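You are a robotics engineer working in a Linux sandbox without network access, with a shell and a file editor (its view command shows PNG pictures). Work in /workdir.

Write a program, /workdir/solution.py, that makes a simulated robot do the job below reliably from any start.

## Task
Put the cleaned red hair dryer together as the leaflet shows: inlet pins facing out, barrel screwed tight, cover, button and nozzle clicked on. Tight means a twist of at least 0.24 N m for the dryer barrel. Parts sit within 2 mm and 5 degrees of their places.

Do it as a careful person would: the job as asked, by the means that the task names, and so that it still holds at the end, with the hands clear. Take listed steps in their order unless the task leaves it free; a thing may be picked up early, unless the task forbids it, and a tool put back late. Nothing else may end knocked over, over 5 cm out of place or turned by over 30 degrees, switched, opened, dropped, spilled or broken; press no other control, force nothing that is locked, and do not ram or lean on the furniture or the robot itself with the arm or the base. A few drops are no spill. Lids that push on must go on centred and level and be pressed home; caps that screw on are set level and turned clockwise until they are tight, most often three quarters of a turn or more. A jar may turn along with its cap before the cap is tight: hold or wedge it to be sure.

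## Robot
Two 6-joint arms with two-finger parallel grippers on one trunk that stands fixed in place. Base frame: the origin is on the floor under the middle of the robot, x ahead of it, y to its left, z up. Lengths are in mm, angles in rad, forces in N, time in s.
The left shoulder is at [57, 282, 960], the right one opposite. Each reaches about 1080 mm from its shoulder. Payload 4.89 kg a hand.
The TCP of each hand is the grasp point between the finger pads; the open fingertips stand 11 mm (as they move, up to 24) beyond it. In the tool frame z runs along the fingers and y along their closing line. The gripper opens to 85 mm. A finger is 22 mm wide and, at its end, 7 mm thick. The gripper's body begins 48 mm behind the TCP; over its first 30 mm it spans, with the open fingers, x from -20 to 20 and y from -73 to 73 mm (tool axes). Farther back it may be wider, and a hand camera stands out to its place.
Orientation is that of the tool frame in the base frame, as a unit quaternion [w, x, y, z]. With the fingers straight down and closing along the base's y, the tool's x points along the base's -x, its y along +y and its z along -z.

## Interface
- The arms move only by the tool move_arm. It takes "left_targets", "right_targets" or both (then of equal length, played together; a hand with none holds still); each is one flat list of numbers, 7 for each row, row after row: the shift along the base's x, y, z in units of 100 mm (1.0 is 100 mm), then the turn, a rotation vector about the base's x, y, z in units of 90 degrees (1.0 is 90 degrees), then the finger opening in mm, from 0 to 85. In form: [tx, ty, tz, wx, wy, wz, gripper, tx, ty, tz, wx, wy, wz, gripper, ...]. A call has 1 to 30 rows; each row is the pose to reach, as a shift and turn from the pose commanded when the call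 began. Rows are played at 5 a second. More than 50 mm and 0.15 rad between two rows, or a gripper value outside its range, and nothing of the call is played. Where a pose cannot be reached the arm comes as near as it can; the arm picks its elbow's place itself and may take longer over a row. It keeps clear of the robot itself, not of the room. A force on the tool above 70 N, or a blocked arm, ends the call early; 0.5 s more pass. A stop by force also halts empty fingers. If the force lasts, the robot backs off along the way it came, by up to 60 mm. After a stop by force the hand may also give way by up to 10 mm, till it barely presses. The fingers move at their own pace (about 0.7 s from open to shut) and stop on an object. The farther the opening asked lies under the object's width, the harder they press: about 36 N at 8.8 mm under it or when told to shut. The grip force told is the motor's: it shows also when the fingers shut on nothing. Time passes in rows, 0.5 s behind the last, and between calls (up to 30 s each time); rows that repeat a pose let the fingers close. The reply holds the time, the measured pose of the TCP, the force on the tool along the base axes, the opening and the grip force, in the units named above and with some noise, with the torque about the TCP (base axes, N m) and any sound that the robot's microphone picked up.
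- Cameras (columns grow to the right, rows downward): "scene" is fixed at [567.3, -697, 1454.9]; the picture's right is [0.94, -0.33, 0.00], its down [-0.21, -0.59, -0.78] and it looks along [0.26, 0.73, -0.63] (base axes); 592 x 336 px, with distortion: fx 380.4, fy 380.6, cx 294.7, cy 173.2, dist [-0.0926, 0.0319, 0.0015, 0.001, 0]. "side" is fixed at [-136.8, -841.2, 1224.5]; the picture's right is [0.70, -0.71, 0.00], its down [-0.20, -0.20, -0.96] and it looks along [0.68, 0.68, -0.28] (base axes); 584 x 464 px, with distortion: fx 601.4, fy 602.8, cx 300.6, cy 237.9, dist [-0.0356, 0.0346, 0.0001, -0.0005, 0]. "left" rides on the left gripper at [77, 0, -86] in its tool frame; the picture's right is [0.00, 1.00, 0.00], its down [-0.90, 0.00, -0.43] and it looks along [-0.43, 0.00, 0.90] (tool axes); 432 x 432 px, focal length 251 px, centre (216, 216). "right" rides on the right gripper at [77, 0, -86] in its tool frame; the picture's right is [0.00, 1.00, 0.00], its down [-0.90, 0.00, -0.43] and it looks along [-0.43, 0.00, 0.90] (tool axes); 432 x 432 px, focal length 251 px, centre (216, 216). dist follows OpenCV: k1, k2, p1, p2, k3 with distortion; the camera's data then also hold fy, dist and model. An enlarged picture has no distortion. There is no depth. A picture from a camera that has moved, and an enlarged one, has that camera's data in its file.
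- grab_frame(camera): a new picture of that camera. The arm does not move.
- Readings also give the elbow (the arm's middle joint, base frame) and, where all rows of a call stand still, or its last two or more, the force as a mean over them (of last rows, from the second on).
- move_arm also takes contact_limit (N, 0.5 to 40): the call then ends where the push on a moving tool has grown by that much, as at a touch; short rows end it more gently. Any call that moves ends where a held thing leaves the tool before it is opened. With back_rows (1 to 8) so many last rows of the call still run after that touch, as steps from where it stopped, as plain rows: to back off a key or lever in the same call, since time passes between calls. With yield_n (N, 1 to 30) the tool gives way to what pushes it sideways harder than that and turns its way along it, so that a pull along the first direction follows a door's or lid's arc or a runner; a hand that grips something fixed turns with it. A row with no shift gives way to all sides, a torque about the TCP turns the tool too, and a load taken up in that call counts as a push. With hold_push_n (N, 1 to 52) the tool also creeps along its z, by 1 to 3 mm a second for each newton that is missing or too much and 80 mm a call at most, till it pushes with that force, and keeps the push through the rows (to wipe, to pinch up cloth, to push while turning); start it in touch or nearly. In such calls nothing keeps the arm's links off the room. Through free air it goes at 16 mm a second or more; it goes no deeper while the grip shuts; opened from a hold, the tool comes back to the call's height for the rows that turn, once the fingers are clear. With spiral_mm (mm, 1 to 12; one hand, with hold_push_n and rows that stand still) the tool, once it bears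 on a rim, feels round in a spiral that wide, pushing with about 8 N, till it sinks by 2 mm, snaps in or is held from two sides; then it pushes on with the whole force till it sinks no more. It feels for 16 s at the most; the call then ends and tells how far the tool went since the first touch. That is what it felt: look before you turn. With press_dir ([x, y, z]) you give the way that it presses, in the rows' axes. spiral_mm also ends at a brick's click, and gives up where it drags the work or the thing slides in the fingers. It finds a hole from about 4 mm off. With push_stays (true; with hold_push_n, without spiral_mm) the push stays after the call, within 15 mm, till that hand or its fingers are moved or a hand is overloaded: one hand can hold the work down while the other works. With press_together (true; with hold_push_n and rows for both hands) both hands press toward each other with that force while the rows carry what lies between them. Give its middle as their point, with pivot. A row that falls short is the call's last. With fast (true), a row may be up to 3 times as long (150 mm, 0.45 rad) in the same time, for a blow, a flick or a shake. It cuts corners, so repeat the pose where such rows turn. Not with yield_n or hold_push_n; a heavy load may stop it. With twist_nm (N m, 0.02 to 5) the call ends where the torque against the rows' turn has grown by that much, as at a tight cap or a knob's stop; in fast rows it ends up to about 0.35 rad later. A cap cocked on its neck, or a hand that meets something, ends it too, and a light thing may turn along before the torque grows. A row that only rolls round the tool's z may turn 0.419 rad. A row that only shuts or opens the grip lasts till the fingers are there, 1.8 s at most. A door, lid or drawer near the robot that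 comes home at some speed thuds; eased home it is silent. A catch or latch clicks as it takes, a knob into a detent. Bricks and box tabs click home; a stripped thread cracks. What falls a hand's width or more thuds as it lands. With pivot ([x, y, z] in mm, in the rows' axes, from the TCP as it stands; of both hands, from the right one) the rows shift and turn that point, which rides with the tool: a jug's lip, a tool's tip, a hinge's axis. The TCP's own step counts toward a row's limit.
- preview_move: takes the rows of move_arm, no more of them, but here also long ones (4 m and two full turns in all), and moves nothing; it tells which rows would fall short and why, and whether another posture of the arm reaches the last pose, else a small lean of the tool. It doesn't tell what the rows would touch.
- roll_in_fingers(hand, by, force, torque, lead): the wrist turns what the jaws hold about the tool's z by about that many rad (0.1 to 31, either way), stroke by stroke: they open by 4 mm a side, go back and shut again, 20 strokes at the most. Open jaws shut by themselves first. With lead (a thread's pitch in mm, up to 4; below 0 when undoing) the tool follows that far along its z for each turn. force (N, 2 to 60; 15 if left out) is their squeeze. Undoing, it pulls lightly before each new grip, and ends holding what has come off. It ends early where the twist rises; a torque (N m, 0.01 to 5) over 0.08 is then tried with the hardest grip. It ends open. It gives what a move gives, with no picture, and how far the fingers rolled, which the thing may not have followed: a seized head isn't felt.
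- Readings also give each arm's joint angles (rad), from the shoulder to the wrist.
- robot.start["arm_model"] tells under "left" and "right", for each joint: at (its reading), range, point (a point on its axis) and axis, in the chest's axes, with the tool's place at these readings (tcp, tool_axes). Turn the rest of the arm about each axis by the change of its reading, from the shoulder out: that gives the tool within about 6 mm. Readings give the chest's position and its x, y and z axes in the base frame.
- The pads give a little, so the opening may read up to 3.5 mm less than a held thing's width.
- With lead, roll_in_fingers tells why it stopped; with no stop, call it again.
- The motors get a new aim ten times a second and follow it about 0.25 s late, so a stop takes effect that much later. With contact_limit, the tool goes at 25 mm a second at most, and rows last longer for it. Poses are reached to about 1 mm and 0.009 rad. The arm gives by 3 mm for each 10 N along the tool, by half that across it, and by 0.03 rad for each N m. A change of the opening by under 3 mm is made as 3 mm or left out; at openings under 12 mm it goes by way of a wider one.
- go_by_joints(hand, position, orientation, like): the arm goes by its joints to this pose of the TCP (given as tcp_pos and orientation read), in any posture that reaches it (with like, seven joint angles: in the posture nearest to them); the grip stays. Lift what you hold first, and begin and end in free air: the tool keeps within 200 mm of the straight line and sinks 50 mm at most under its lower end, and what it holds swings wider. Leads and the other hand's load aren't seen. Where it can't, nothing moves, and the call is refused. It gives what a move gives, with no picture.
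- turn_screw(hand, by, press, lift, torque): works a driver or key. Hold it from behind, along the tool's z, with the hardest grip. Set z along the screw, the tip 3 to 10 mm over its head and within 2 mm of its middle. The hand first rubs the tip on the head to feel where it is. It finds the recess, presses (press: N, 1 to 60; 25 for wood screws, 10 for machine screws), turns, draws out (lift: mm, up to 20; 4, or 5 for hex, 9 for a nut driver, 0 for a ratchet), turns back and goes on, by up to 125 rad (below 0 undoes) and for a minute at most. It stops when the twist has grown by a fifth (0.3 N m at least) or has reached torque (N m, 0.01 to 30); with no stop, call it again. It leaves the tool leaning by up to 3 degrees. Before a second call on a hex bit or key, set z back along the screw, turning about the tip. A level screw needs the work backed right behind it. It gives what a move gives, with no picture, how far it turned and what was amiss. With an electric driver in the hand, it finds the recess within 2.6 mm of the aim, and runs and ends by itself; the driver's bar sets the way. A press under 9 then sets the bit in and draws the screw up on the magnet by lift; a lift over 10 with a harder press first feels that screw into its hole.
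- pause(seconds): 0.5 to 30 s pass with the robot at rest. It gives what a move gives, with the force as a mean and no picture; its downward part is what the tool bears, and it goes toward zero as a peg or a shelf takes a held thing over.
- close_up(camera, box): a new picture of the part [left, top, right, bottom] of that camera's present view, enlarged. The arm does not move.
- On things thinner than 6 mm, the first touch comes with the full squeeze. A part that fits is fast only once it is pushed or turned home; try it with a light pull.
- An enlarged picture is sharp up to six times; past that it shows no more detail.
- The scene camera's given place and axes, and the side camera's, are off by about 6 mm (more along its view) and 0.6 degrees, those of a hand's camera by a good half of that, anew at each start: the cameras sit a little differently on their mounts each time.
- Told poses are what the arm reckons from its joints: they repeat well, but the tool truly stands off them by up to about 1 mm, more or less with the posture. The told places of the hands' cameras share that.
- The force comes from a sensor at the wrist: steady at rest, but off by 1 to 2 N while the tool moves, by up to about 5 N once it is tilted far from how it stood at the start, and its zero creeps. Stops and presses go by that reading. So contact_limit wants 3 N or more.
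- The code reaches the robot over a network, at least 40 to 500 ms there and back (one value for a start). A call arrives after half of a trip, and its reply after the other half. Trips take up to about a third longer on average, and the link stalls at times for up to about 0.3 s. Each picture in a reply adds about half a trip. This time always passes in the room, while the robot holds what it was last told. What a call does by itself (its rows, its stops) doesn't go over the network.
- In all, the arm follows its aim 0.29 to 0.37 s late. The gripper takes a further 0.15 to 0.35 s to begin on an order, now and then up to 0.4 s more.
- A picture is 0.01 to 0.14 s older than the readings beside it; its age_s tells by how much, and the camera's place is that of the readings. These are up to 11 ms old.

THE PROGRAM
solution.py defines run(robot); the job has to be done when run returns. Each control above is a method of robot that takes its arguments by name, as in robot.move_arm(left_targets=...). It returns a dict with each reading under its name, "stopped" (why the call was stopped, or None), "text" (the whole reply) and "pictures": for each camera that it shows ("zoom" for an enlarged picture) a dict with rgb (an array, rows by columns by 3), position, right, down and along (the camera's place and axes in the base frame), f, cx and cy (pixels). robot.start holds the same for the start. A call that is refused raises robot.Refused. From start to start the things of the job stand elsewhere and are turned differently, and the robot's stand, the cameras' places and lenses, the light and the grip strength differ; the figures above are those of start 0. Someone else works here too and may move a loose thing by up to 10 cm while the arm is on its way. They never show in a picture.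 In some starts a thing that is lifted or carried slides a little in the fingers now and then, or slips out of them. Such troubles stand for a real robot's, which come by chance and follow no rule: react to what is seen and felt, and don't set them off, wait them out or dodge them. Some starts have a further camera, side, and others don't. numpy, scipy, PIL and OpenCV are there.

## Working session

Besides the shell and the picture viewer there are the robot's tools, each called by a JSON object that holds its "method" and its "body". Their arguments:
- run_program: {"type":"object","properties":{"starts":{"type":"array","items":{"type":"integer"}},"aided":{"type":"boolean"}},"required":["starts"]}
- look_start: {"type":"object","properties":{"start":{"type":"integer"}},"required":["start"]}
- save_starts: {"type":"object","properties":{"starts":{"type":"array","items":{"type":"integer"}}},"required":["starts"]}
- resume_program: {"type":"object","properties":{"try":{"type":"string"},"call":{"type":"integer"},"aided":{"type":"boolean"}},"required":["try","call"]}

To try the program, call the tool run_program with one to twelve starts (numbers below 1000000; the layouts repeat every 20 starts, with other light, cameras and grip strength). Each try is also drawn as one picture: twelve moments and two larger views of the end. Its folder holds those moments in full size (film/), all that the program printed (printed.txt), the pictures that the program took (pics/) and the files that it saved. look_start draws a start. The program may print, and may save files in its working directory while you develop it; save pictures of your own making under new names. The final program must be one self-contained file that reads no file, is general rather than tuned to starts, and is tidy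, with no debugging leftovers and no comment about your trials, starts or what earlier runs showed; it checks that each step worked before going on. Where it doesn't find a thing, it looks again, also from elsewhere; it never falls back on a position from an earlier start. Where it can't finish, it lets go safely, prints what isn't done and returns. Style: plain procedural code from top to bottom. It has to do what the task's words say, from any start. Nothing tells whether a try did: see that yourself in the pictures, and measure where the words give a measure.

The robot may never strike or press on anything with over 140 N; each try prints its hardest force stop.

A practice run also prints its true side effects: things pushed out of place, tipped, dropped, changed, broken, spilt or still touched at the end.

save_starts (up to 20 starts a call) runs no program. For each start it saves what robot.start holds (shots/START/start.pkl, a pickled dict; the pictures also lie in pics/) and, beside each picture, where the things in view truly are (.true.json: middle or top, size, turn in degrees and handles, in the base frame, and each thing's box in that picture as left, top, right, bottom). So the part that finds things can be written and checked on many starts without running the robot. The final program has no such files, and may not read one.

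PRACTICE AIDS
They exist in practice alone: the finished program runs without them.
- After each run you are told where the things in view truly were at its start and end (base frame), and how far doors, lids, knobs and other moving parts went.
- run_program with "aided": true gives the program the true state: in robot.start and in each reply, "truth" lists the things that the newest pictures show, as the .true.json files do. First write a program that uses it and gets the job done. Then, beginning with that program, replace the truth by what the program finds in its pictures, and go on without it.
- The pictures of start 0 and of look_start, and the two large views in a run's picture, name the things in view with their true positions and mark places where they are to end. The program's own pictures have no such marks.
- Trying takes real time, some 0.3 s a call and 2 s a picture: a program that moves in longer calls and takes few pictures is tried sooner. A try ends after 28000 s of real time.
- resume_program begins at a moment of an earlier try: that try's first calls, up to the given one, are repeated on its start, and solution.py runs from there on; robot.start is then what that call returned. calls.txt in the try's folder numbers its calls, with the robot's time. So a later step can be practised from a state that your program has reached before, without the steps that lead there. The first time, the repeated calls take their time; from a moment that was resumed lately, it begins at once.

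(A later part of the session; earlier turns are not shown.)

```bash
cd /workdir; cat src/80_handle.py src/90_main.py
```

```text
# ---------------------------------------------------------------- handling parts

SQUEEZE = 9.0  # how far under a part's width the fingers are told to close
TIGHT, PITCH = 0.35, 4.0  # the twist for the barrel in N m, and its thread's lead


def gripping(hand):
    return reading(hand, "width") > OPENING[hand] + 3


def check_grip(hand):
    if hand in HELD and not gripping(hand):
        raise Trouble(f"the {HELD[hand][0]} has slipped out of the fingers")


def feel_way(hand, goal, step=3.0, limit=4.0):
    """Goes toward the goal till the hand meets something; gives how far short of the goal it stopped."""
    way = unit(goal[:3, 3] - AIM[hand][:3, 3])
    play(hand, line(AIM[hand], goal, step), contact_limit=limit)
    check_grip(hand)
    return float((goal[:3, 3] - tool_pose(hand)[:3, 3]) @ way)


def move_straight(hand, goal, step=8.0):
    follow(hand, line(AIM[hand], goal, step))


def withdraw(hand, distance=45.0):
    """Draws the hand back along its fingers."""
    play(hand, line(AIM[hand], tool_pose(hand) @ shift(z=-distance), 8))


def take(plan, views):
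    """Goes over the part, looks once more, grips it and lifts it."""
    name, hand, grasp = plan["name"], plan["hand"], plan["grasp"]
    model, others = MODELS[name], screens_of(name, WHERE[name])
    FAILED.append(WHERE[name] @ plan["approach"])
    travel(hand, WHERE[name] @ plan["approach"] @ shift(z=-40), plan["opening"])
    view = picture_of(hand, skin_of(name))
    pose = fit(model, WHERE[name], views + [view] * 3, others, (1.2, 0.7, 0.4), (0.02,) * 3 + (100, 100, 0.5))
    if agreement(model, pose, [view], others, 0.7) < 0.2:
        raise Trouble(f"the {name} is no longer under the fingers")
    WHERE[name] = pose
    move_straight(hand, pose @ plan["approach"] @ shift(z=-36))
    if feel_way(hand, pose @ plan["approach"], 4) > 3:
        raise Trouble(f"the fingers met something on their way to the {name}")
    set_fingers(hand, grasp["width"] - SQUEEZE)
    if abs(reading(hand, "width") - grasp["width"] + 0.5) > 3.5:
        set_fingers(hand, plan["opening"])
        raise Trouble(f"the fingers did not close on the {name}")
    held = inv(tool_pose(hand)) @ pose @ plan["approach"] @ inv(grasp["pose"])
    HELD[hand] = name, shift(y=(inv(grasp["pose"]) - held)[1, 3]) @ held
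    forget(name)
    FAILED.pop()
    LINK["heard"].clear()
    move_straight(hand, raised(hand, AIM[hand], AIM[hand][2, 3] + 22), 6)


def measure_held(hand):
    """Measures how the part sits in the fingers, where it may have swung or slid."""
    check_grip(hand)
    name, pose = HELD[hand]
    model, tool = MODELS[name], tool_pose(hand)
    view = seen_in(tool, picture_of(hand, skin_of(name, tool @ pose), 12))
    best, sure = pose, 0.25
    for k, (slide, swing) in enumerate([(0, 0), *product((0, 3, 8), (0, 8, -8, 16, -16, 26, -26))]):
        start = shift(z=slide) @ about((tip_length(OPENING[hand]) - 8) * Z, turn(Y, swing)) @ pose
        found = fit(model, start, [view], widths=(3, 2) * (k > 0) + (1.1, 0.6, 0.4, 0.3), stiff=(0.3, 0.3, 0.3, 3, 1.5, 1))
        score = agreement(model, found, [view]) * (0.93 if k else 1)
        sure, best = max((sure, best), (score, found), key=lambda option: option[0])
        if sure > 0.62:
            break
    HELD[hand] = name, best


def measure_base(hand):
    """Measures, past the held part, just where the part that is to take it stands."""
    name, held = HELD[hand]
    base = PARTS[name]["base"]
    others = screens_of(base, WHERE[base]) + [(MODELS[name], tool_pose(hand) @ held)]
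    view = picture_of(hand, skin_of(base))
    pose = levelled(fit(MODELS[base], WHERE[base], [view], others, (1.5, 0.8, 0.4), (0.5, 0.5, 30, 1e6, 1e6, 1)))
    if agreement(MODELS[base], pose, [view], others) < 0.2:
        return False
    if base == "housing":
        move_assembly(pose @ inv(WHERE[base]))
    else:
        WHERE[base] = pose
    return True


def let_go(hand, extra=10.0):
    name, pose = HELD.pop(hand)
    WHERE[name] = tool_pose(hand) @ pose
    set_fingers(hand, float(reading(hand, "width")) + extra)


def stand_down(hand, rest):
    """Sets what the hand holds down on a free spot, turned as rest says."""
    measure_held(hand)
    (name, held), width = HELD[hand], float(reading(hand, "width"))
    pose = choose_spot(hand, name, held, width, rest, free_spots(hand, []), relief(), -0.7)
    if pose is None:
        raise Trouble(f"there is no free spot for the {name}")
    travel(hand, shift(z=14) @ pose @ inv(held))
    measure_held(hand)
    if feel_way(hand, shift(z=-3) @ pose @ inv(HELD[hand][1]), 2) > 10:
        raise Trouble(f"something is in the way of the {name}")
    let_go(hand, 14)
    withdraw(hand)


def press(hand, force, rows=10, **options):
    play(hand, [AIM[hand]] * rows, hold_push_n=force, press_dir=[0, 0, -1], **options)


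def lower_in(hand, seat):
    """Lowers the held part into its seat by feel; gives whether it got as deep as the fingers can take it."""
    name = HELD[hand][0]
    joint, snug, drop = (PARTS[name][key] for key in ("joint", "snug", "drop"))
    guided = snug + 1.5 if joint == "screw" else guided_height(name)

    def height():
        return (tool_pose(hand) @ HELD[hand][1])[2, 3] - seat[2, 3]

    def lowered_to(level):
        return shift(z=level - height()) @ tool_pose(hand)

    feel_way(hand, shift(z=drop - 3) @ seat @ inv(HELD[hand][1]))
    if height() > snug + 1.5:
        measure_held(hand)
    if height() > snug + 1.5:
        feel_way(hand, lowered_to(drop - 3), 3, 12)
    if height() > guided:
        press(hand, 15, 3, spiral_mm=2.5)
        check_grip(hand)
    if height() > guided:
        return False
    if joint == "push" and height() > drop + 1:
        feel_way(hand, lowered_to(drop), 2, 30)
    if joint == "click":
        feel_way(hand, lowered_to(-13), 2, 40)
    play(hand, [shift(z=0.3) @ tool_pose(hand)] * 2)
    return True


def touch_top(hand, name, force=0.0):
    """Touches the top of a part in its seat, first pressing on it with the force; gives how far it stands too high."""
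    point, opening = PARTS[name]["top"]
    down = about(AIM[hand][:3, 3], align(AIM[hand][:3, 2], -Z)) @ AIM[hand]
    home = placed(down, apply(seat_poses(name)[0], point) + tip_length(opening) * Z)
    over = shift(z=max(0.0, skin_of(name)[:, 2].max() - apply(seat_poses(name)[0], point)[2]) + 6) @ home
    move_straight(hand, shift(z=max(0.0, over[2, 3] - tool_pose(hand)[2, 3])) @ tool_pose(hand))
    follow(hand, line(AIM[hand], over, 8) + [over] * 3, opening)
    if feel_way(hand, shift(z=-5) @ home, 2) > 1 and force:
        press(hand, force)
        move_straight(hand, shift(z=4) @ tool_pose(hand), 4)
        feel_way(hand, shift(z=-5) @ home, 2)
    excess = tool_pose(hand)[2, 3] - home[2, 3]
    WHERE[name] = placed(levelled(WHERE[name]), seat_poses(name)[0][:3, 3] + excess * Z)
    if 0 < opening < 15:  # so that the fingers don't take along what stands between them
        set_fingers(hand, 18)
    move_straight(hand, over)
    return excess


def turn_barrel(hand, name, sense):
    """Turns the barrel stroke by stroke, on (1) or off (-1); gives whether the twist has risen to tight."""
    place = PARTS[name]["pinches"][0]
    down = about(AIM[hand][:3, 3], align(AIM[hand][:3, 2], -Z)) @ AIM[hand]
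    tool = placed(down, (*seat_poses(name)[0][:2, 3], WHERE[name][2, 3] + place["anchor"][2] + 12))
    set_fingers(hand, place["width"] + 12)
    move_straight(hand, tool)
    for _ in range(3):
        reply = act("roll_in_fingers", hand=hand, by=8 * sense, force=30, torque=TIGHT + (sense < 0), lead=PITCH * sense)
        if reply["stopped"]:
            break
    AIM[hand] = tool_pose(hand)
    set_fingers(hand, place["width"] + 12)
    move_straight(hand, tool)
    return "torque asked" in str(reply["stopped"])


def has_clicked():
    return any("snap" in sound or "click" in sound for sound in LINK["heard"])


def make_fast(hand, name):
    """Finishes the joint of a part that was just let go in its seat; gives whether it now sits right."""
    joint = PARTS[name]["joint"]
    if joint == "screw":
        if turn_barrel(hand, name, 1) and abs(touch_top(hand, name)) < 1.8:
            return True
        turn_barrel(hand, name, -1)
        return False
    for force in dict(loose=(0, 15), push=(25, 45), click=(0, 45, 52))[joint]:
        excess = touch_top(hand, name, force)
        if not -3 < excess < guided_height(name) + 1:
            return False
        if excess < 1.4 and (joint != "click" or has_clicked()):
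            return True
    return excess < (3 if joint == "click" and has_clicked() else 1.8)


def pins_face_out(name):
    pose = WHERE[name]
    view = close_view(name, [], sign_normal(name, pose))
    pose = fit(MODELS[name], pose, [view], screens_of(name, pose), (1.2, 0.7, 0.4), (0.5, 0.5, 30, 1e6, 1e6, 3))
    contrast = sign_strength(name, pose, [view]) or 0.0
    return contrast > PARTS[name]["sign"][2] and angle(sign_normal(name, pose), WHERE["housing"][:3, 0]) < 10


def finish(hand, name):
    """Makes fast a part that stands in its seat under the hand, and checks it; gives whether it is in."""
    if not make_fast(hand, name) or (name == "cord inlet" and not pins_face_out(name)):
        return False
    WHERE[name] = placed(WHERE[name], seat_poses(name)[0][:3, 3])
    ASSEMBLED.append(name)
    return True


def reach_over(name):
    """Brings an empty hand over a part that stands in its seat; gives that hand."""
    grasp = next(g for g in grasps(name) if g["fitting"])
    for hand in HANDS:
        choice = choose_seat(hand, name, inv(grasp["pose"]), grasp["width"], 30, relief([name, *ASSEMBLED]))
        if choice:
            height = max(30, rise_over_seat(name)) + 15
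            travel(hand, shift(z=height) @ seat_poses(name)[choice[1]] @ grasp["pose"], grasp["width"] + 10)
            return hand
    raise Trouble(f"no hand gets over the {name}")


def hover_pose(hand, over, aside):
    """A pose near the given one from which the camera sees the seat past the held part, with a clear way back."""
    maps, width = relief(), float(reading(hand, "width"))
    for back, up in product((aside, 15, 0), (0, 15, 30)):
        above = shift(z=up) @ over
        way = line(above, above @ shift(x=-back), 10)
        if all(clearance(hand, pose, width, maps, HELD[hand], 6) >= 4 for pose in way):
            return way[-1]
    raise Trouble(f"the {hand} hand has no room over the seat of the {HELD[hand][0]}")


def fit_in(hand):
    """Carries the held part over its seat, measures both, lowers it in, makes it fast and checks it."""
    name, width = HELD[hand][0], float(reading(hand, "width"))
    rise = rise_over_seat(name)
    choice = choose_seat(hand, name, HELD[hand][1], width, rise, relief(ASSEMBLED))
    if choice is None:
        raise Trouble(f"the {hand} arm does not get the {name} to its seat")

    def goal(height):
        return shift(z=height) @ seat_poses(name)[choice[1]] @ inv(HELD[hand][1])

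    for attempt in range(3):
        travel(hand, hover_pose(hand, goal(rise + 20), 40 - 10 * attempt))
        measure_held(hand)
        if angle(goal(0)[:3, 2], -Z) > 14 or not posture(hand, goal(rise + 4)):
            raise Trouble(f"the {name} has swung in the fingers")
        if not measure_base(hand):
            if attempt < 2:
                continue
            MEASURED.discard("housing")
            raise Trouble(f"the seat of the {name} is not where it was")
        over = goal(max(rise + 12, AIM[hand][2, 3] - goal(0)[2, 3]))
        follow(hand, line(AIM[hand], over, 15) + line(over, goal(rise + 4), 6))
        if lower_in(hand, seat_poses(name)[choice[1]]):
            break
        move_straight(hand, shift(z=goal(rise + 15)[2, 3] - AIM[hand][2, 3]) @ AIM[hand])
    else:
        raise Trouble(f"the {name} does not go into its seat")
    let_go(hand, 8)
    if not finish(hand, name):
        raise Trouble(f"the {name} does not sit right")


def empty_hand(hand):
    """Sets down whatever the hand still holds, as gently as it can be done, and lifts the hand into free air."""
    if hand in HELD and gripping(hand):
        play(hand, line(AIM[hand], raised(hand, AIM[hand], AIM[hand][2, 3] + 30), 8))
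        as_held = align((tool_pose(hand) @ HELD[hand][1])[2, :3], Z)
        for rest in (np.eye(4), as_held):
            try:
                return stand_down(hand, rest)
            except Trouble as trouble:
                print(trouble)
        if gripping(hand):
            play(hand, line(AIM[hand], placed(AIM[hand], (*AIM[hand][:2, 3], ROOM["table"])), 10), contact_limit=5)
            let_go(hand)
    if hand in HELD:
        name, held = HELD.pop(hand)
        FALLEN[name] = middle_of(name, tool_pose(hand) @ held)
    if AIM[hand][2, 3] < ROOM["table"] + 200:
        withdraw(hand, 35)
        play(hand, line(AIM[hand], raised(hand, AIM[hand], ROOM["table"] + 200), 15))


# ---------------------------------------------------------------- the job

def get_bearings(attempt):
    """Calibrates the hands' cameras, and finds the housing, the parts and what stands round them."""
    for name in loose_parts():
        forget(name)
    for hand in HANDS:
        travel(hand, shift(-40 * (attempt % 3)) @ over_table(250 * side(hand)), 85)
        calibrate(hand)
    find_housing()
    ROOM["table"] = WHERE["housing"][2, 3] - BOARD_THICKNESS
    views = survey(attempt)
    map_room(views)
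    find_parts(views)
    MEASURED.add("housing")


def look_round(name, attempt, troubled):
    """Surveys the table anew after a trouble, and from place after place while a part is missing."""
    if "housing" not in MEASURED:
        get_bearings(attempt)
    elif troubled:
        find_parts(survey(attempt))
    if any(other not in WHERE for other in PARTS):
        find_parts(survey(attempt + 1))
    if name not in WHERE or len(REFUTED[name]) > 1:  # it may have been taken for another part
        for other in set(loose_parts()) - MEASURED:
            forget(other)
        find_parts(survey(attempt + 2), name)


def neighbours_of(name, gap):
    points = skin_of(name)[::20, :2]
    return [other for other in loose_parts() if other != name
            and np.linalg.norm(points[:, None] - skin_of(other)[::20, :2], axis=2).min() < gap]


def advance(name):
    """Makes the next move toward fitting the part."""
    if name not in WHERE:
        raise Trouble(f"the {name} is not to be seen")
    for other in neighbours_of(name, 30):
        if other not in MEASURED:
            inspect(other)
    views, way_known = inspect(name)
    if way_known and in_seat(name):
        if finish(reach_over(name), name):
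            return
        if PARTS[name]["joint"] == "click":  # a pull at it could lift the whole dryer
            raise Trouble(f"the {name} does not click home")
    plan = plan_next(name, way_known)
    if plan and plan["name"] != name:
        views, _ = inspect(plan["name"])
        plan = plan_standing(plan["name"])
    if plan is None:
        raise Trouble(f"the fingers have no way to take the {name}")
    take(plan, views)
    if plan["rest"] is None:
        fit_in(plan["hand"])
    else:
        stand_down(plan["hand"], plan["rest"])


def assemble(name):
    """Works on the part till it is in, looking round anew after each trouble; gives whether it is in."""
    troubled = False
    for attempt in range(12):
        try:
            for hand in HANDS if troubled else ():
                empty_hand(hand)
            look_round(name, attempt, troubled)
            troubled = False
            advance(name)
        except Trouble as trouble:
            print(trouble)
            troubled = True
        if name in ASSEMBLED:
            return True
    return False


def run(robot):
    LINK.update(robot=robot, reading=dict(robot.start))
    for hand in HANDS:
        AIM[hand], OPENING[hand] = tool_pose(hand), 85.0
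        play(hand, line(AIM[hand], parked(hand), 25))
    for name in PARTS:
        if not assemble(name):
            break
    for hand in HANDS:
        try:
            empty_hand(hand)
            travel(hand, parked(hand), 85)
        except Trouble as trouble:
            print(trouble)
    left_over = [name for name in PARTS if name not in ASSEMBLED]
    print("Not done: " + ", ".join(left_over) if left_over else "The hair dryer is put together.")
```

```bash
cd /workdir; cat src/10_mesh.py src/30_vision.py src/40_arm.py; cat dev/tumble.py dev/drop.py dev/log.py; cat /tmp/tasks.py
```

```text
# ---------------------------------------------------------------- shapes

def circle(radius, z, x=0.0, y=0.0, n=40):
    a = np.arange(n) * 2 * np.pi / n
    return np.stack([x + radius * np.cos(a), y + radius * np.sin(a), np.full(n, float(z))], 1)


def loft(colour, rings):
    """A skin over closed rings of points. Outside is on the right as the rings follow each other."""
    a = np.array(rings, float)
    b = np.roll(a, -1, 1)
    normal = unit(np.cross(b[1:] - a[:-1], a[1:] - b[:-1]))
    faces = np.concatenate([np.stack([a[:-1], b[:-1], b[1:]], 2), np.stack([a[:-1], b[1:], a[1:]], 2)])
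    lengthwise = np.stack([a[:-1], a[1:], normal, np.roll(normal, 1, 1)], 2)
    round_about = np.stack([a[1:-1], b[1:-1], normal[:-1], normal[1:]], 2)
    edges = np.concatenate([lengthwise, round_about]).reshape(-1, 4, 3)
    return dict(colour=colour, faces=faces.reshape(-1, 3, 3), edges=edges, drawn=False)


def lathe(colour, profile, x=0.0, y=0.0, n=40):
    """A round solid from (radius, height) pairs that run from below, up the outside and inward over the top."""
    return loft(colour, [circle(r, z, x, y, n) for r, z in profile])


def tube(colour, inner, outer, low, high, x=0.0, y=0.0, n=40):
    profile = [(inner, low), (outer, low), (outer, high), (inner, high)]
    return lathe(colour, profile + ([(inner, low), (outer, low)] if inner else []), x, y, n)


def block(colour, xs, ys, zs, bevel=0.0):
    def ring(inset, z):
        (x0, x1), (y0, y1), c = np.add(xs, (inset, -inset)), np.add(ys, (inset, -inset)), bevel - inset
        corners = [(x0 + c, y0), (x1 - c, y0), (x1, y0 + c), (x1, y1 - c), (x1 - c, y1), (x0 + c, y1), (x0, y1 - c),
                   (x0, y0 + c)]
        return [(x, y, z) for x, y in corners[::1 if bevel else 2]]

    low, high = zs
    sides = [ring(0, low + bevel), ring(0, high - bevel)]
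    if bevel:
        sides = [ring(bevel, low)] + sides + [ring(bevel, high)]
    caps = [[(np.mean(xs), np.mean(ys), z)] * len(sides[0]) for z in zs]
    return loft(colour, caps[:1] + sides + caps[1:])


def mark(ring, normal=Z):
    """A closed line that shows on a flat face: a hole's or a slot's rim, or the border of a colour."""
    normals = np.broadcast_to(normal, ring.shape)
    return dict(colour=None, faces=np.zeros((0, 3, 3)), drawn=True,
                edges=np.stack([ring, np.roll(ring, -1, 0), normals, normals], 1))


def moved(pose, solid):
    edges = np.concatenate([apply(pose, solid["edges"][:, :2]), solid["edges"][:, 2:] @ pose[:3, :3].T], 1)
    return dict(solid, faces=apply(pose, solid["faces"]), edges=edges)


def shape(*solids, spacing=2.5):
    """Joins solids, and spreads sample points over their edges and their faces."""
    edges = np.concatenate([s["edges"] for s in solids])
    drawn = np.concatenate([np.full(len(s["edges"]), s["drawn"]) for s in solids])
    length = np.linalg.norm(edges[:, 1] - edges[:, 0], axis=1)
    bend = np.sum(edges[:, 2] * edges[:, 3], 1)
    keep = (length > 0.7) & (drawn | (bend < 0.9999)) & (np.linalg.norm(edges[:, 2:], axis=2).min(1) > 0.5)
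    edges, sharp, length = edges[keep], (drawn | (bend < 0.6))[keep], length[keep]
    count = np.ceil(length / spacing).astype(int)
    i = np.repeat(np.arange(len(edges)), count)
    share = (np.concatenate([np.arange(n) for n in count]) + 0.5) / count[i]
    step = edges[i, 1] - edges[i, 0]

    faces = np.concatenate([s["faces"] for s in solids])
    colours = np.concatenate([[s["colour"]] * len(s["faces"]) for s in solids])
    normals = np.cross(faces[:, 1] - faces[:, 0], faces[:, 2] - faces[:, 0])
    area = np.linalg.norm(normals, axis=1) / 2
    faces, colours, normals, area = (v[area > 1e-3] for v in (faces, colours, unit(normals), area))
    j = np.searchsorted(np.cumsum(area), np.arange(2, area.sum(), 4.0))
    mix = np.random.default_rng(0).dirichlet((1, 1, 1), len(j))
    return dict(points=edges[i, 0] + share[:, None] * step, tangents=unit(step), normals=edges[i, 2:],
                sharp=sharp[i], length=(length / count)[i], faces=faces, face_normals=normals,
                corners=np.unique(faces.reshape(-1, 3).round(3), axis=0),
                skin=np.einsum("ij,ijk->ik", mix, faces[j]), skin_normals=normals[j], skin_colours=colours[j])


# ---------------------------------------------------------------- measuring a shape's pose in pictures

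LEVEL, FLAT = (0.02, 0.02, 0.02, 1e6, 1e6, 0.02), (0.02, 0.02, 1e6, 1e6, 1e6, 0.02)  # what a fit may not change


def make_view(picture, eye):
    """A picture with its slopes (in 0.01 % a pixel), and the pose of its camera (x right, y down, z ahead)."""
    rgb = np.asarray(picture["rgb"], np.uint8)
    smooth = cv2.GaussianBlur(np.log(rgb + np.float32(12)), (0, 0), 1.0)
    gx, gy = (cv2.Sobel(smooth, cv2.CV_32F, dx, 1 - dx, scale=1250).round().astype(np.int16) for dx in (1, 0))
    return dict(eye=eye, f=picture["f"], centre=np.array([picture["cx"], picture["cy"]]), rgb=rgb, gx=gx, gy=gy,
                grain=max(40.0, float(np.median(np.linalg.norm(gx[::2, ::2], axis=2)))), screens=[])


def hues_and_lightness(rgb):
    """For every second pixel, the logarithms of red, green and blue over green, and of its brightness."""
    logs = np.log(cv2.GaussianBlur(np.float32(rgb), (0, 0), 1.0)[::2, ::2] + 8)
    return logs - logs[..., 1:2], logs.mean(2)


def seen_in(frame, view):
    """The same view, with its poses given in another frame."""
    back = inv(frame)
    return dict(view, eye=back @ view["eye"], screens=[(model, back @ pose) for model, pose in view["screens"]])


def pixels(view, points):
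    q = apply(inv(view["eye"]), points)
    return view["centre"] + view["f"] * q[..., :2] / np.maximum(q[..., 2:], 1.0)


def in_picture(view, uv, border=3):
    return np.all((uv > border) & (uv < np.array(view["rgb"].shape[1::-1]) - border), axis=-1)


def sample(image, uv):
    """The image's values at an array (rows, columns, 2) of pixel positions."""
    return cv2.remap(image, (uv - 0.5).astype(np.float32), None, cv2.INTER_LINEAR, borderMode=cv2.BORDER_CONSTANT)


def hidden(model, eye, points, slack=1.0):
    """Which points lie behind the model as seen from the eye; all in the model's frame."""
    faces = model["faces"][np.sum(model["face_normals"] * (eye - model["faces"][:, 0]), 1) > 0] - eye
    rays = points - eye
    reach = np.linalg.norm(rays, axis=1)
    rays = rays / reach[:, None]
    sides = np.cross(faces, np.roll(faces, -1, 1))
    ray, face = np.nonzero((rays @ sides[:, 0].T < 0) & (rays @ sides[:, 1].T < 0) & (rays @ sides[:, 2].T < 0))
    normal = sides[face].sum(1)
    depth = np.sum(normal * faces[face, 0], 1) / np.sum(normal * rays[ray], 1)
    result = np.zeros(len(points), bool)
    result[ray[(depth > 0) & (depth < reach[ray] - slack)]] = True
    return result


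def screened(view, points, others=()):
    """Which points are out of the picture, or behind the gripper or other (model, pose) pairs."""
    eye = view["eye"][:3, 3]
    result = ~in_picture(view, pixels(view, points))
    for model, pose in list(view["screens"]) + list(others):
        back = inv(pose)
        result |= hidden(model, apply(back, eye), apply(back, points))
    return result


def outline(model, pose, eye):
    """Indices of the edge samples that show from the eye: creases that face it, and silhouettes."""
    eye = apply(inv(pose), eye)
    facing = np.einsum("ijk,ik->ij", model["normals"], eye - model["points"]) > 0
    i = np.nonzero((facing[:, 0] != facing[:, 1]) | (model["sharp"] & facing[:, 0]))[0]
    lifted = model["points"][i] + 0.25 * unit(model["normals"][i].sum(1))
    return i[~hidden(model, eye, lifted, 0.3)]


def edge_matches(model, pose, view, span, others=()):
    """Looks across each visible model edge, span mm to either side, for edges in the picture.

    Gives the points, the directions of search, the points' weights, and offsets and strengths of what was found.
    """
    eye = view["eye"][:3, 3]
    i = outline(model, pose, eye)
    i = i[~screened(view, apply(pose, model["points"][i]), others)]
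    if len(i) < 5:
        return None
    points, tangents = apply(pose, model["points"][i]), model["tangents"][i] @ pose[:3, :3].T
    across = np.cross(unit(points - eye), tangents)
    weight = model["length"][i] * np.linalg.norm(across, axis=1)
    across = unit(across)
    step = 0.8 * np.linalg.norm(points.mean(0) - eye) / view["f"]
    offsets = np.arange(-int(span / step) - 2, int(span / step) + 3) * step
    uv = pixels(view, points)
    along = unit(pixels(view, points + 0.1 * tangents) - uv)[:, None, :, None]
    line = uv[:, None] + offsets[None, :, None] * (pixels(view, points + 0.1 * across) - uv)[:, None] * 10
    gx, gy = sample(view["gx"], line), sample(view["gy"], line)
    strength = np.linalg.norm(gy * along[:, :, 0] - gx * along[:, :, 1], axis=2)
    askew = np.linalg.norm(gx * along[:, :, 0] + gy * along[:, :, 1], axis=2)
    before, here, after = strength[:, :-2], strength[:, 1:-1], strength[:, 2:]
    peak = (here > before) & (here >= after)
    found = offsets[1:-1] + step * peak * 0.5 * (after - before) / np.maximum(2 * here - before - after, 1e-9)
    clean = peak * np.maximum(0, here - 1.5 * askew[:, 1:-1] - view["grain"])
    return points, across, weight, found, clean / (clean + 3 * view["grain"])


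def pull(match, drift, width):
    """For each point, the offset of the picture's edge that it most likely belongs to, and how sure that is."""
    _, _, weight, found, strength = match
    likely = strength * np.exp(-0.5 * ((found - drift[:, None]) / width) ** 2)
    keen = likely ** 3
    return np.sum(keen * found, 1) / (keen.sum(1) + 1e-12) - drift, weight * likely.max(1)


def agreement(model, pose, views, others=(), width=0.45):
    """The share of the model's visible edges that the pictures confirm."""
    confirmed, total = 0.0, 30.0
    for view in views:
        match = edge_matches(model, pose, view, 3 * width, others)
        if match:
            confirmed += pull(match, np.zeros(len(match[0])), width)[1].sum()
            total += match[2].sum()
    return confirmed / total


def fit(model, pose, views, others=(), widths=(3.0, 1.6, 0.8, 0.4), stiff=(0.02,) * 6):
    """Moves the model till its edges lie on those in the pictures. Stiff holds back shifts and turns (x, y, z)."""
    for width in widths:
        matches = [m for m in (edge_matches(model, pose, v, 3 * width, others) for v in views) if m]
        if not matches:
            break
        pivot = apply(pose, model["corners"].mean(0))
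        levers = [np.hstack([m[1], np.cross(m[0] - pivot, m[1]) / 30]) for m in matches]
        change = np.zeros(6)
        for _ in range(5):
            left, right = np.diag(stiff) * 1.0, -np.multiply(stiff, change)
            for match, lever in zip(matches, levers):
                offset, trust = pull(match, lever @ change, width)
                left += lever.T @ (lever * trust[:, None])
                right += lever.T @ (offset * trust)
            change += np.linalg.solve(left, right)
        pose = shift(*change[:3]) @ about(pivot, spin(change[3:] / 30)) @ pose
    return pose


# ---------------------------------------------------------------- the arms

DOWN = turn(Y, 180)  # fingers straight down, closing along the base's y
CAMERA = shift(77, 0, -86) @ turn(Y, -25.45) @ turn(Z, 90)  # in the tool's frame, as built
EYE = {hand: CAMERA for hand in HANDS}  # the same, as measured
TINT = {hand: np.zeros(3) for hand in HANDS}  # the hue that each hand's camera gives the table
UPPER_ARM, FOREARM, WRIST_OFFSET, WRIST_LINK, HAND_LENGTH = 425.0, 392.0, 134.0, 100.0, 242.0
MAX_SPAN, MAX_ROLL = 809.0, 163.0


def side(hand):
    return 1.0 if hand == "left" else -1.0


def shoulder(hand):
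    return np.array([60.0, 420.0 * side(hand), 960.0])


def other_hand(hand):
    return HANDS[1 - HANDS.index(hand)]


@lru_cache(None)
def parked(hand):
    return placed(turn(Y, -15) @ DOWN, (480, 300 * side(hand), 1080))


def near_parked(hand, points):
    """Whether any of the points is close to this hand or its wrist, where they wait while the other hand works."""
    back, offsets = -parked(hand)[:3, 2], points - parked(hand)[:3, 3]
    return np.linalg.norm(offsets - np.outer(np.clip(offsets @ back, 0, 340), back), axis=1).min() < 180


def posture(hand, tool):
    """Inverse kinematics: the roll joint's angle and the places of elbow and wrist, or None if out of reach."""
    wrist = tool[:3, 3] - HAND_LENGTH * tool[:3, 2] - shoulder(hand)
    distance = np.hypot(wrist[0], wrist[1])
    if distance < 300:
        return None
    swing = np.arctan2(wrist[1], wrist[0]) + side(hand) * np.arcsin(WRIST_OFFSET / distance)
    out, across = np.array([np.cos(swing), np.sin(swing), 0]), np.array([-np.sin(swing), np.cos(swing), 0])
    link = unit(np.cross(tool[:3, 2], across))
    bend = wrist - WRIST_LINK * link
    u, z = bend @ out, bend[2]
    span = np.hypot(u, z)
    roll = heading([-link @ tool[:3, 0], -link @ tool[:3, 1]])
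    if not 330 < span < MAX_SPAN or abs(tool[:3, 2] @ across) > 0.9 or abs(roll) > MAX_ROLL or link @ out < -0.1:
        return None
    lift = np.arctan2(z, u) + np.arccos((span ** 2 + UPPER_ARM ** 2 - FOREARM ** 2) / (2 * span * UPPER_ARM))
    elbow = UPPER_ARM * (np.cos(lift) * out + np.sin(lift) * Z)
    forearm_end = u * out + z * Z
    joints = [wrist, bend, forearm_end, 0.7 * forearm_end + 0.3 * elbow, 0.35 * forearm_end + 0.65 * elbow, elbow]
    joints = np.array(joints) + shoulder(hand)
    if near_parked(other_hand(hand), np.vstack([joints, tool[:3, 3], tool[:3, 3] - 120 * tool[:3, 2]])):
        return None
    return dict(roll=roll, span=span, joints=joints)


def tip_length(opening):
    """How far the fingertips stand beyond the TCP."""
    return float(np.interp(opening, (14, 28, 42, 55, 70, 85), (24.6, 24.0, 22.6, 20.3, 16.6, 11.6)))


def gripper_boxes(opening):
    """The hand as boxes in the tool's frame: rows of low and high corners, with the two pads first."""
    half, tip = opening / 2, tip_length(opening)
    finger = [((-11, half, tip - 38), (11, half + 6.7, tip)), ((-8, half + 6.7, tip - 44), (8, half + 14, tip - 6)),
              ((-14, half + 2, tip - 58), (14, half + 35, tip - 43))]
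    for share in (0.17, 0.5, 0.83):
        y, z = half + 8 + share * (5 - half), tip - 45 - share * (tip + 37)
        finger.append(((-20, y - 10, z - 11), (20, y + 10, z + 11)))
        y, z = half + 28 + share * (38 - half), tip - 52 - share * (22 + tip + 0.25 * opening)
        finger.append(((-14, y - 12, z - 11), (14, y + 9, z + 11)))
    right = np.array(finger, float)
    left = np.sort(right * (1, -1, 1), axis=1)
    body = [((-20, -43, -100), (20, 43, -49)), ((-38, -38, -200), (38, 38, -100)), ((62, -16, -122), (103, 16, -83)),
            ((38, -6, -132), (62, 6, -105)), ((-58, -20, -128), (-28, 20, -84))]
    return np.concatenate([right[:1], left[:1], right[1:], left[1:], body])


@lru_cache(None)
def gripper_cloud(opening):
    """Points on the hand's outside, and the height each should keep over things."""
    points, height = [], []
    for k, (low, high) in enumerate(gripper_boxes(opening)):
        steps = np.ceil((high - low) / (4 if k < 2 else 9)).astype(int) + 1
        grid = np.stack(np.meshgrid(*[np.linspace(a, b, n) for a, b, n in zip(low, high, steps)]), -1).reshape(-1, 3)
        grid = grid[np.any(np.isclose(grid, low) | np.isclose(grid, high), axis=1)]
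        if k < 2:  # the pads' tips are chamfered
            grid[:, 0] *= np.where(grid[:, 2] > high[2] - 1, 0.75, 1)
        points.append(grid)
        height.append(np.clip((tip_length(opening) - grid[:, 2]) / 8, 0.8, 8))
    return np.concatenate(points), np.concatenate(height)


@lru_cache(None)
def gripper_shape(opening):
    """What the hand hides from its own camera."""
    return shape(*[block("black", *zip(low - 0.8, high + 0.8)) for low, high in gripper_boxes(opening)[:-4]], spacing=20)


def open_pads_shape():
    """The two finger pads at the widest opening, each a rubber face on a backing."""
    face = np.array([(10.93, -25.93), (-10.93, -25.93), (-10.93, 8.31), (-8.02, 11.5), (8.02, 11.5), (10.93, 8.31)])

    def slab(y0, y1):
        return loft("black", [[(k * x, y, k * z) for x, z in face] for y, k in ((y0, 0), (y0, 1), (y1, 1), (y1, 0))])

    return shape(slab(42.78, 44.31), slab(44.31, 49.44), slab(-44.31, -42.78), slab(-49.44, -44.31), spacing=1.5)

# ---- practice only (aided, for the log): lays parts down awkwardly and lets the program get them ready for fitting
TRUE={}
_act2=act
def act(control,**a):
    r=_act2(control,**a)
    t=r.get('truth'); t=t.get('things',[]) if isinstance(t,dict) else t or []
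    TRUE.update({x['name']:x for x in t})
    return r
def truly(name,pose):
    t=TRUE.get(name)
    return 'no truth' if t is None else f"e{np.linalg.norm(middle_of(name,pose)-t['centre']):.0f} tilt {angle(pose[:3,2],Z):.0f}/{t['tilt']}"
hook('inspect',after=lambda r,name: say('TRUE',name,truly(name,WHERE[name]),TRUE.get(name,{}).get('centre')))
_rests=rests_from
def upset(name,mode,rng):
    global rests_from
    if name not in WHERE: find_parts(survey(0))
    for other in neighbours_of(name,30):
        if other not in MEASURED: inspect(other)
    views,_=inspect(name); plan=None
    if mode in ('over','side'):
        for tilt in ((130,115,105) if mode=='over' else (85,70)):
            rests_from=lambda n,g: [(0,r) for r in (turn(g['pose'][:3,1],s*tilt) for s in (1,-1)) if angle(r[:3,2],Z)>30]
            plan=plan_standing(name); rests_from=_rests
            if plan: break
    plan=plan or plan_standing(name)
    if plan is None: raise Trouble('cannot upset')
    take(plan,views); hand=plan['hand']; held=HELD[hand][1]
    if mode in ('over','side'):
        stand_down(hand,plan['rest']); FALLEN[name]=middle_of(name); forget(name); return
    heights=cv2.dilate(height_map(),disc(6)); maps=relief()
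    for _ in range(300):
        x=rng.uniform(-45,175); y=rng.uniform(-1,1)*(30 if mode=='on' else 70)
        at=apply(WHERE['housing'],(x,y,0))
        if bool(over_housing(at))!=(mode=='on'): continue
        tool=turn(Z,rng.uniform(-180,180))@turn(Y,rng.uniform(-35,35))@DOWN
        tool=shift(*(at-middle_of(name,tool@held)))@tool; P=skin_of(name,tool@held)
        tool=shift(z=(heights[cells(P)]-P[:,2]).max()+rng.uniform(12,35))@tool
        if clearance(hand,tool,min(85,plan['grasp']['width']+20),maps,HELD[hand])>=7: break
    travel(hand,tool); w=OPENING[hand]; set_fingers(hand,w+SQUEEZE+16); withdraw(hand,40); set_fingers(hand,w)
    FALLEN[name]=middle_of(name,tool@HELD.pop(hand)[1]); set_fingers(hand,85)
class Ready(Exception): pass
def fit_in(hand):
    measure_held(hand); name,held=HELD[hand]; say('READY',name,truly(name,tool_pose(hand)@held))
    stand_down(hand,np.eye(4)); raise Ready
def finish(hand,name):
    say('READY in seat',name); views,_=inspect(name); plan=plan_standing(name)
    if plan: take(plan,views); stand_down(plan['hand'],plan['rest'])
    raise Ready
def _run(robot):
    LINK.update(robot=robot, reading=dict(robot.start))
    for hand in HANDS:
        AIM[hand], OPENING[hand] = tool_pose(hand), 85.0
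        play(hand, line(AIM[hand], parked(hand), 25))
    get_bearings(0)
    key=min(TASKS,key=lambda k:np.linalg.norm(middle_of('cool button')[:2]-k)); rng=np.random.default_rng(int(abs(TINT['left'][0])*1e6))
    for word in TASKS[key].split():
        short,mode=word.split(':'); name=next(n for n in PARTS if short in n.replace(' ','')); say('UPSET',name,mode); result='failed'
        try: upset(name,mode,rng)
        except Trouble as t:
            print(word,'not upset:',t)
            for hand in HANDS: empty_hand(hand)
            find_parts(survey(0)); continue
        troubled=True; log=[]
        for attempt in range(7):
            try:
                for hand in HANDS if troubled else (): empty_hand(hand)
                look_round(name,attempt,troubled); troubled=False
                advance(name)
            except Trouble as trouble: say('trouble',trouble); troubled=True; log.append(str(trouble).replace(name,'X').replace('the ','')[:28])
            except Ready: result='ok'; break
        print(word,result,attempt,'; '.join(dict.fromkeys(log)))
        for hand in HANDS: empty_hand(hand)

# ---- practice only: lets go of each part once on its way, to exercise the recovery
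LEFT={}; RNG=[]
_follow=follow
def follow(hand,poses,opening=None,**options):
    if hand in HELD and sys._getframe(1).f_code.co_name=='travel':
        name=HELD[hand][0]
        if not RNG: RNG.append(np.random.default_rng(int(abs(TINT['left'][0]+TINT['right'][2])*1e6)))
        if name not in LEFT: LEFT[name]=RNG[0].uniform(60,300)
        P=np.array([p[:3,3] for p in [AIM[hand]]+poses]); way=np.cumsum(np.linalg.norm(np.diff(P,axis=0),axis=1))
        k=int(np.searchsorted(way,LEFT[name]))
        if k<min(len(poses),25):
            LEFT[name]=1e9; start,w=AIM[hand],OPENING[hand]; ps=(poses+poses[-1:]*3)[:k+3]
            rows=[[*(p[:3,3]-start[:3,3])/100,*rotvec_between(start,p)/(np.pi/2),w if i<k else min(85,w+SQUEEZE+9)] for i,p in enumerate(ps)]
            act('move_arm',**{f'{hand}_targets':[float(v) for r in rows for v in r]})
            AIM[hand]=tool_pose(hand); set_fingers(hand,w)
            say('LETGO',name,fmt(ps[k]@HELD[hand][1]))
            raise Trouble('(let go)')
        LEFT[name]-=way[-1]
    return _follow(hand,poses,opening,**options)

# ---- dev logging
import pickle, sys, time, traceback
np.set_printoptions(precision=2,suppress=True,linewidth=170)
CALLS=[0]; VIEWS=[]; DEPTH=[0]
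def fmt(p): return f"{p[:3,3].round(1)} z{p[:3,2]} y{heading(p[:3,0]):.1f}"
def say(*a): print(f"{CALLS[0]:3d} {float(LINK['reading'].get('t',0)):5.0f}"+' '*DEPTH[0],*a)
_act=act
def act(control,**a):
    r=_act(control,**a); CALLS[0]+=1
    if r.get('stopped') and 'force on the tool changed' not in r['stopped'] or r.get('heard'): say('  !',control,(r.get('stopped') or '')[:110],'heard',r.get('heard'))
    if control=='roll_in_fingers': say('  roll',r.get('fingers rolled'),r.get('strokes'))
    if 'spiral_mm' in a: say('  spiral',' | '.join(r['text'].split('chest axes')[1].split('\n')[1:])[:200])
    return r
_photograph=photograph
def photograph(hand,box):
    v=_photograph(hand,box); v['tool'],v['width'],v['hand'],v['call']=tool_pose(hand),float(reading(hand,'width')),hand,CALLS[0]
    VIEWS.append(v); del VIEWS[:-6]
    RECORD.append(dict({k:v[k] for k in ('eye','f','centre','tool','width','hand','call','tint')},WHERE=dict(WHERE),HELD=dict(HELD),ASSEMBLED=list(ASSEMBLED),table=ROOM['table']))
    return v
RECORD=[]
def snap(tag,items,view):
    im=np.clip(255*(view['rgb']/255)**0.75,0,255).astype(np.uint8).copy()
    for model,pose in items:
        i=outline(model,pose,view['eye'][:3,3]); P=apply(pose,model['points'][i]); P=P[~screened(view,P)]
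        for u,v in pixels(view,P): cv2.circle(im,(int(u*4-2),int(v*4-2)),4,(0,255,255),-1,cv2.LINE_AA,2)
    cv2.imwrite(f'o{view["call"]:03d}_{tag.replace(" ","_")}.jpg',im[...,::-1])
STATE=('FALLEN','TINT','WHERE','HELD','AIM','OPENING','EYE','ROOM','ASSEMBLED','MEASURED','REFUTED','FAILED')
def checkpoint():
    import gzip; pickle.dump({k:globals()[k] for k in STATE},gzip.open(f'ck{CALLS[0]}.pkl.gz','wb',1))
def restore(robot,path,call):
    import gzip; LINK.update(robot=robot,reading=dict(robot.start)); CALLS[0]=call
    for k,v in pickle.load(gzip.open(path,'rb')).items():
        globals()[k].clear(); (globals()[k].extend if isinstance(v,list) else globals()[k].update)(v)
    MEASURED.add('housing')
def hook(fn,before=None,after=None):
    inner=globals()[fn]
    def outer(*a,**k):
        if before: before(*a,**k)
        DEPTH[0]+=1
        try: r=inner(*a,**k)
        finally: DEPTH[0]-=1
        if after: after(r,*a,**k)
        return r
    globals()[fn]=outer
LAST={}
def _adv(name): say('==',name); checkpoint()
hook('advance',_adv)
hook('find_housing',after=lambda r: say('housing',fmt(WHERE['housing'])))
hook('calibrate',after=lambda r,h: say('calibrated',h,(inv(CAMERA)@EYE[h])[:3,3]))
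hook('search',after=lambda r,name,views,around=None,*a,**k: (around is None or k.get('perched')) and say('search',name,None if r[0][1] is None else fmt(r[0][1]),round(r[0][0],2),'perched'*k.get('perched',0)))
def _best(r,name,views):
    say('pose',name,fmt(r[0]),round(r[1],2))
    for v in views[-2:]: snap('look '+name,[(MODELS[name],r[0])],v)
hook('best_pose',after=_best)
hook('sign_strength',after=lambda r,name,pose,views: r is not None and say('sign',sign_normal(name,pose),round(r,3)))
def _take(plan,views):
    g=plan['grasp']; t=WHERE[plan['name']]@plan['approach']
    say('take',plan['name'],plan['hand'],'w',g['width'],'open',plan['opening'],'tool',fmt(t),'rest',None if plan['rest'] is None else round(angle(plan['rest'][:3,2],Z)),'cost',round(plan['cost'],1))
hook('take',_take)
hook('agreement',after=lambda r,model,pose,views,*a,**k: LAST.update(agree=r,model=model,pose=pose) or (sys._getframe(2).f_code.co_name in ('take','measure_base','measure_housing') and (say(sys._getframe(2).f_code.co_name,'sees',fmt(pose),round(r,2)),snap('pre',[(model,pose)],views[0]))))
def _held(r,hand):
    n,p=HELD[hand]; v=VIEWS[-1]; d=p[:3,3]-LAST['held'][:3,3]
    say('held',fmt(p),'moved',d.round(1),round(angle(p[:3,2],LAST['held'][:3,2]),1),'sure',round(_agree(MODELS[n],v['tool']@p,[v]),2),'w',reading(hand,'width')); snap('held '+n,[(MODELS[n],v['tool']@p)],v)
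_agree=agreement
hook('measure_held',lambda hand: LAST.update(held=HELD[hand][1]),_held)
def _feel(r,hand,goal,step=3.,limit=4.):
    at=(inv(WHERE['housing'])@tool_pose(hand)@HELD[hand][1])[:3,3] if hand in HELD else ''
    say('feel',limit,'short',round(r,1),at,'F',reading(hand,'ft_force'))
hook('feel_way',after=_feel)
hook('touch_top',after=lambda r,hand,name,force=0: say('touch',force,'excess',round(r,2)))
hook('stand_down',lambda hand,rest: say('stand down'))
hook('survey',lambda attempt: say('survey',attempt))
hook('empty_hand',lambda hand: (hand in HELD or AIM[hand][2,3]<940) and say('empty',hand,hand in HELD,reading(hand,'width')))
_run=run
def run(robot):
    sys.stdout=open('log.txt','w',1)
    try:
        if 'RESUME' in globals():
            restore(robot,*RESUME)
            for name in PARTS:
                if name not in ASSEMBLED and not assemble(name): break
                if name==globals().get('UNTIL'): break
            for hand in HANDS: empty_hand(hand); travel(hand,parked(hand),85)
        else: _run(robot)
    except Exception: traceback.print_exc(file=sys.stdout)
    finally:
        say('END',time.process_time()); pickle.dump(RECORD,open('record.pkl','wb')); sys.stdout.close(); sys.stdout=sys.__stdout__
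        print(''.join(l[:110].rstrip()+'\n' for l in open('log.txt') if not l[:3].strip().isdigit())[-1200:])
TASKS={(697,-252):'cover:over filter:over motor:side coil:side heatswitch:on guard:beside nozzle:side',
 (868,-278):'guard:over wheel:over sleeve:side inlet:on cover:side button:beside grille:on',
 (720,-273):'grille:over motor:over fanswitch:over barrel:side filter:beside wheel:on coil:beside',
 (864,-192):'button:on cover:on guard:on motor:beside inlet:beside sleeve:on nozzle:beside'}
```

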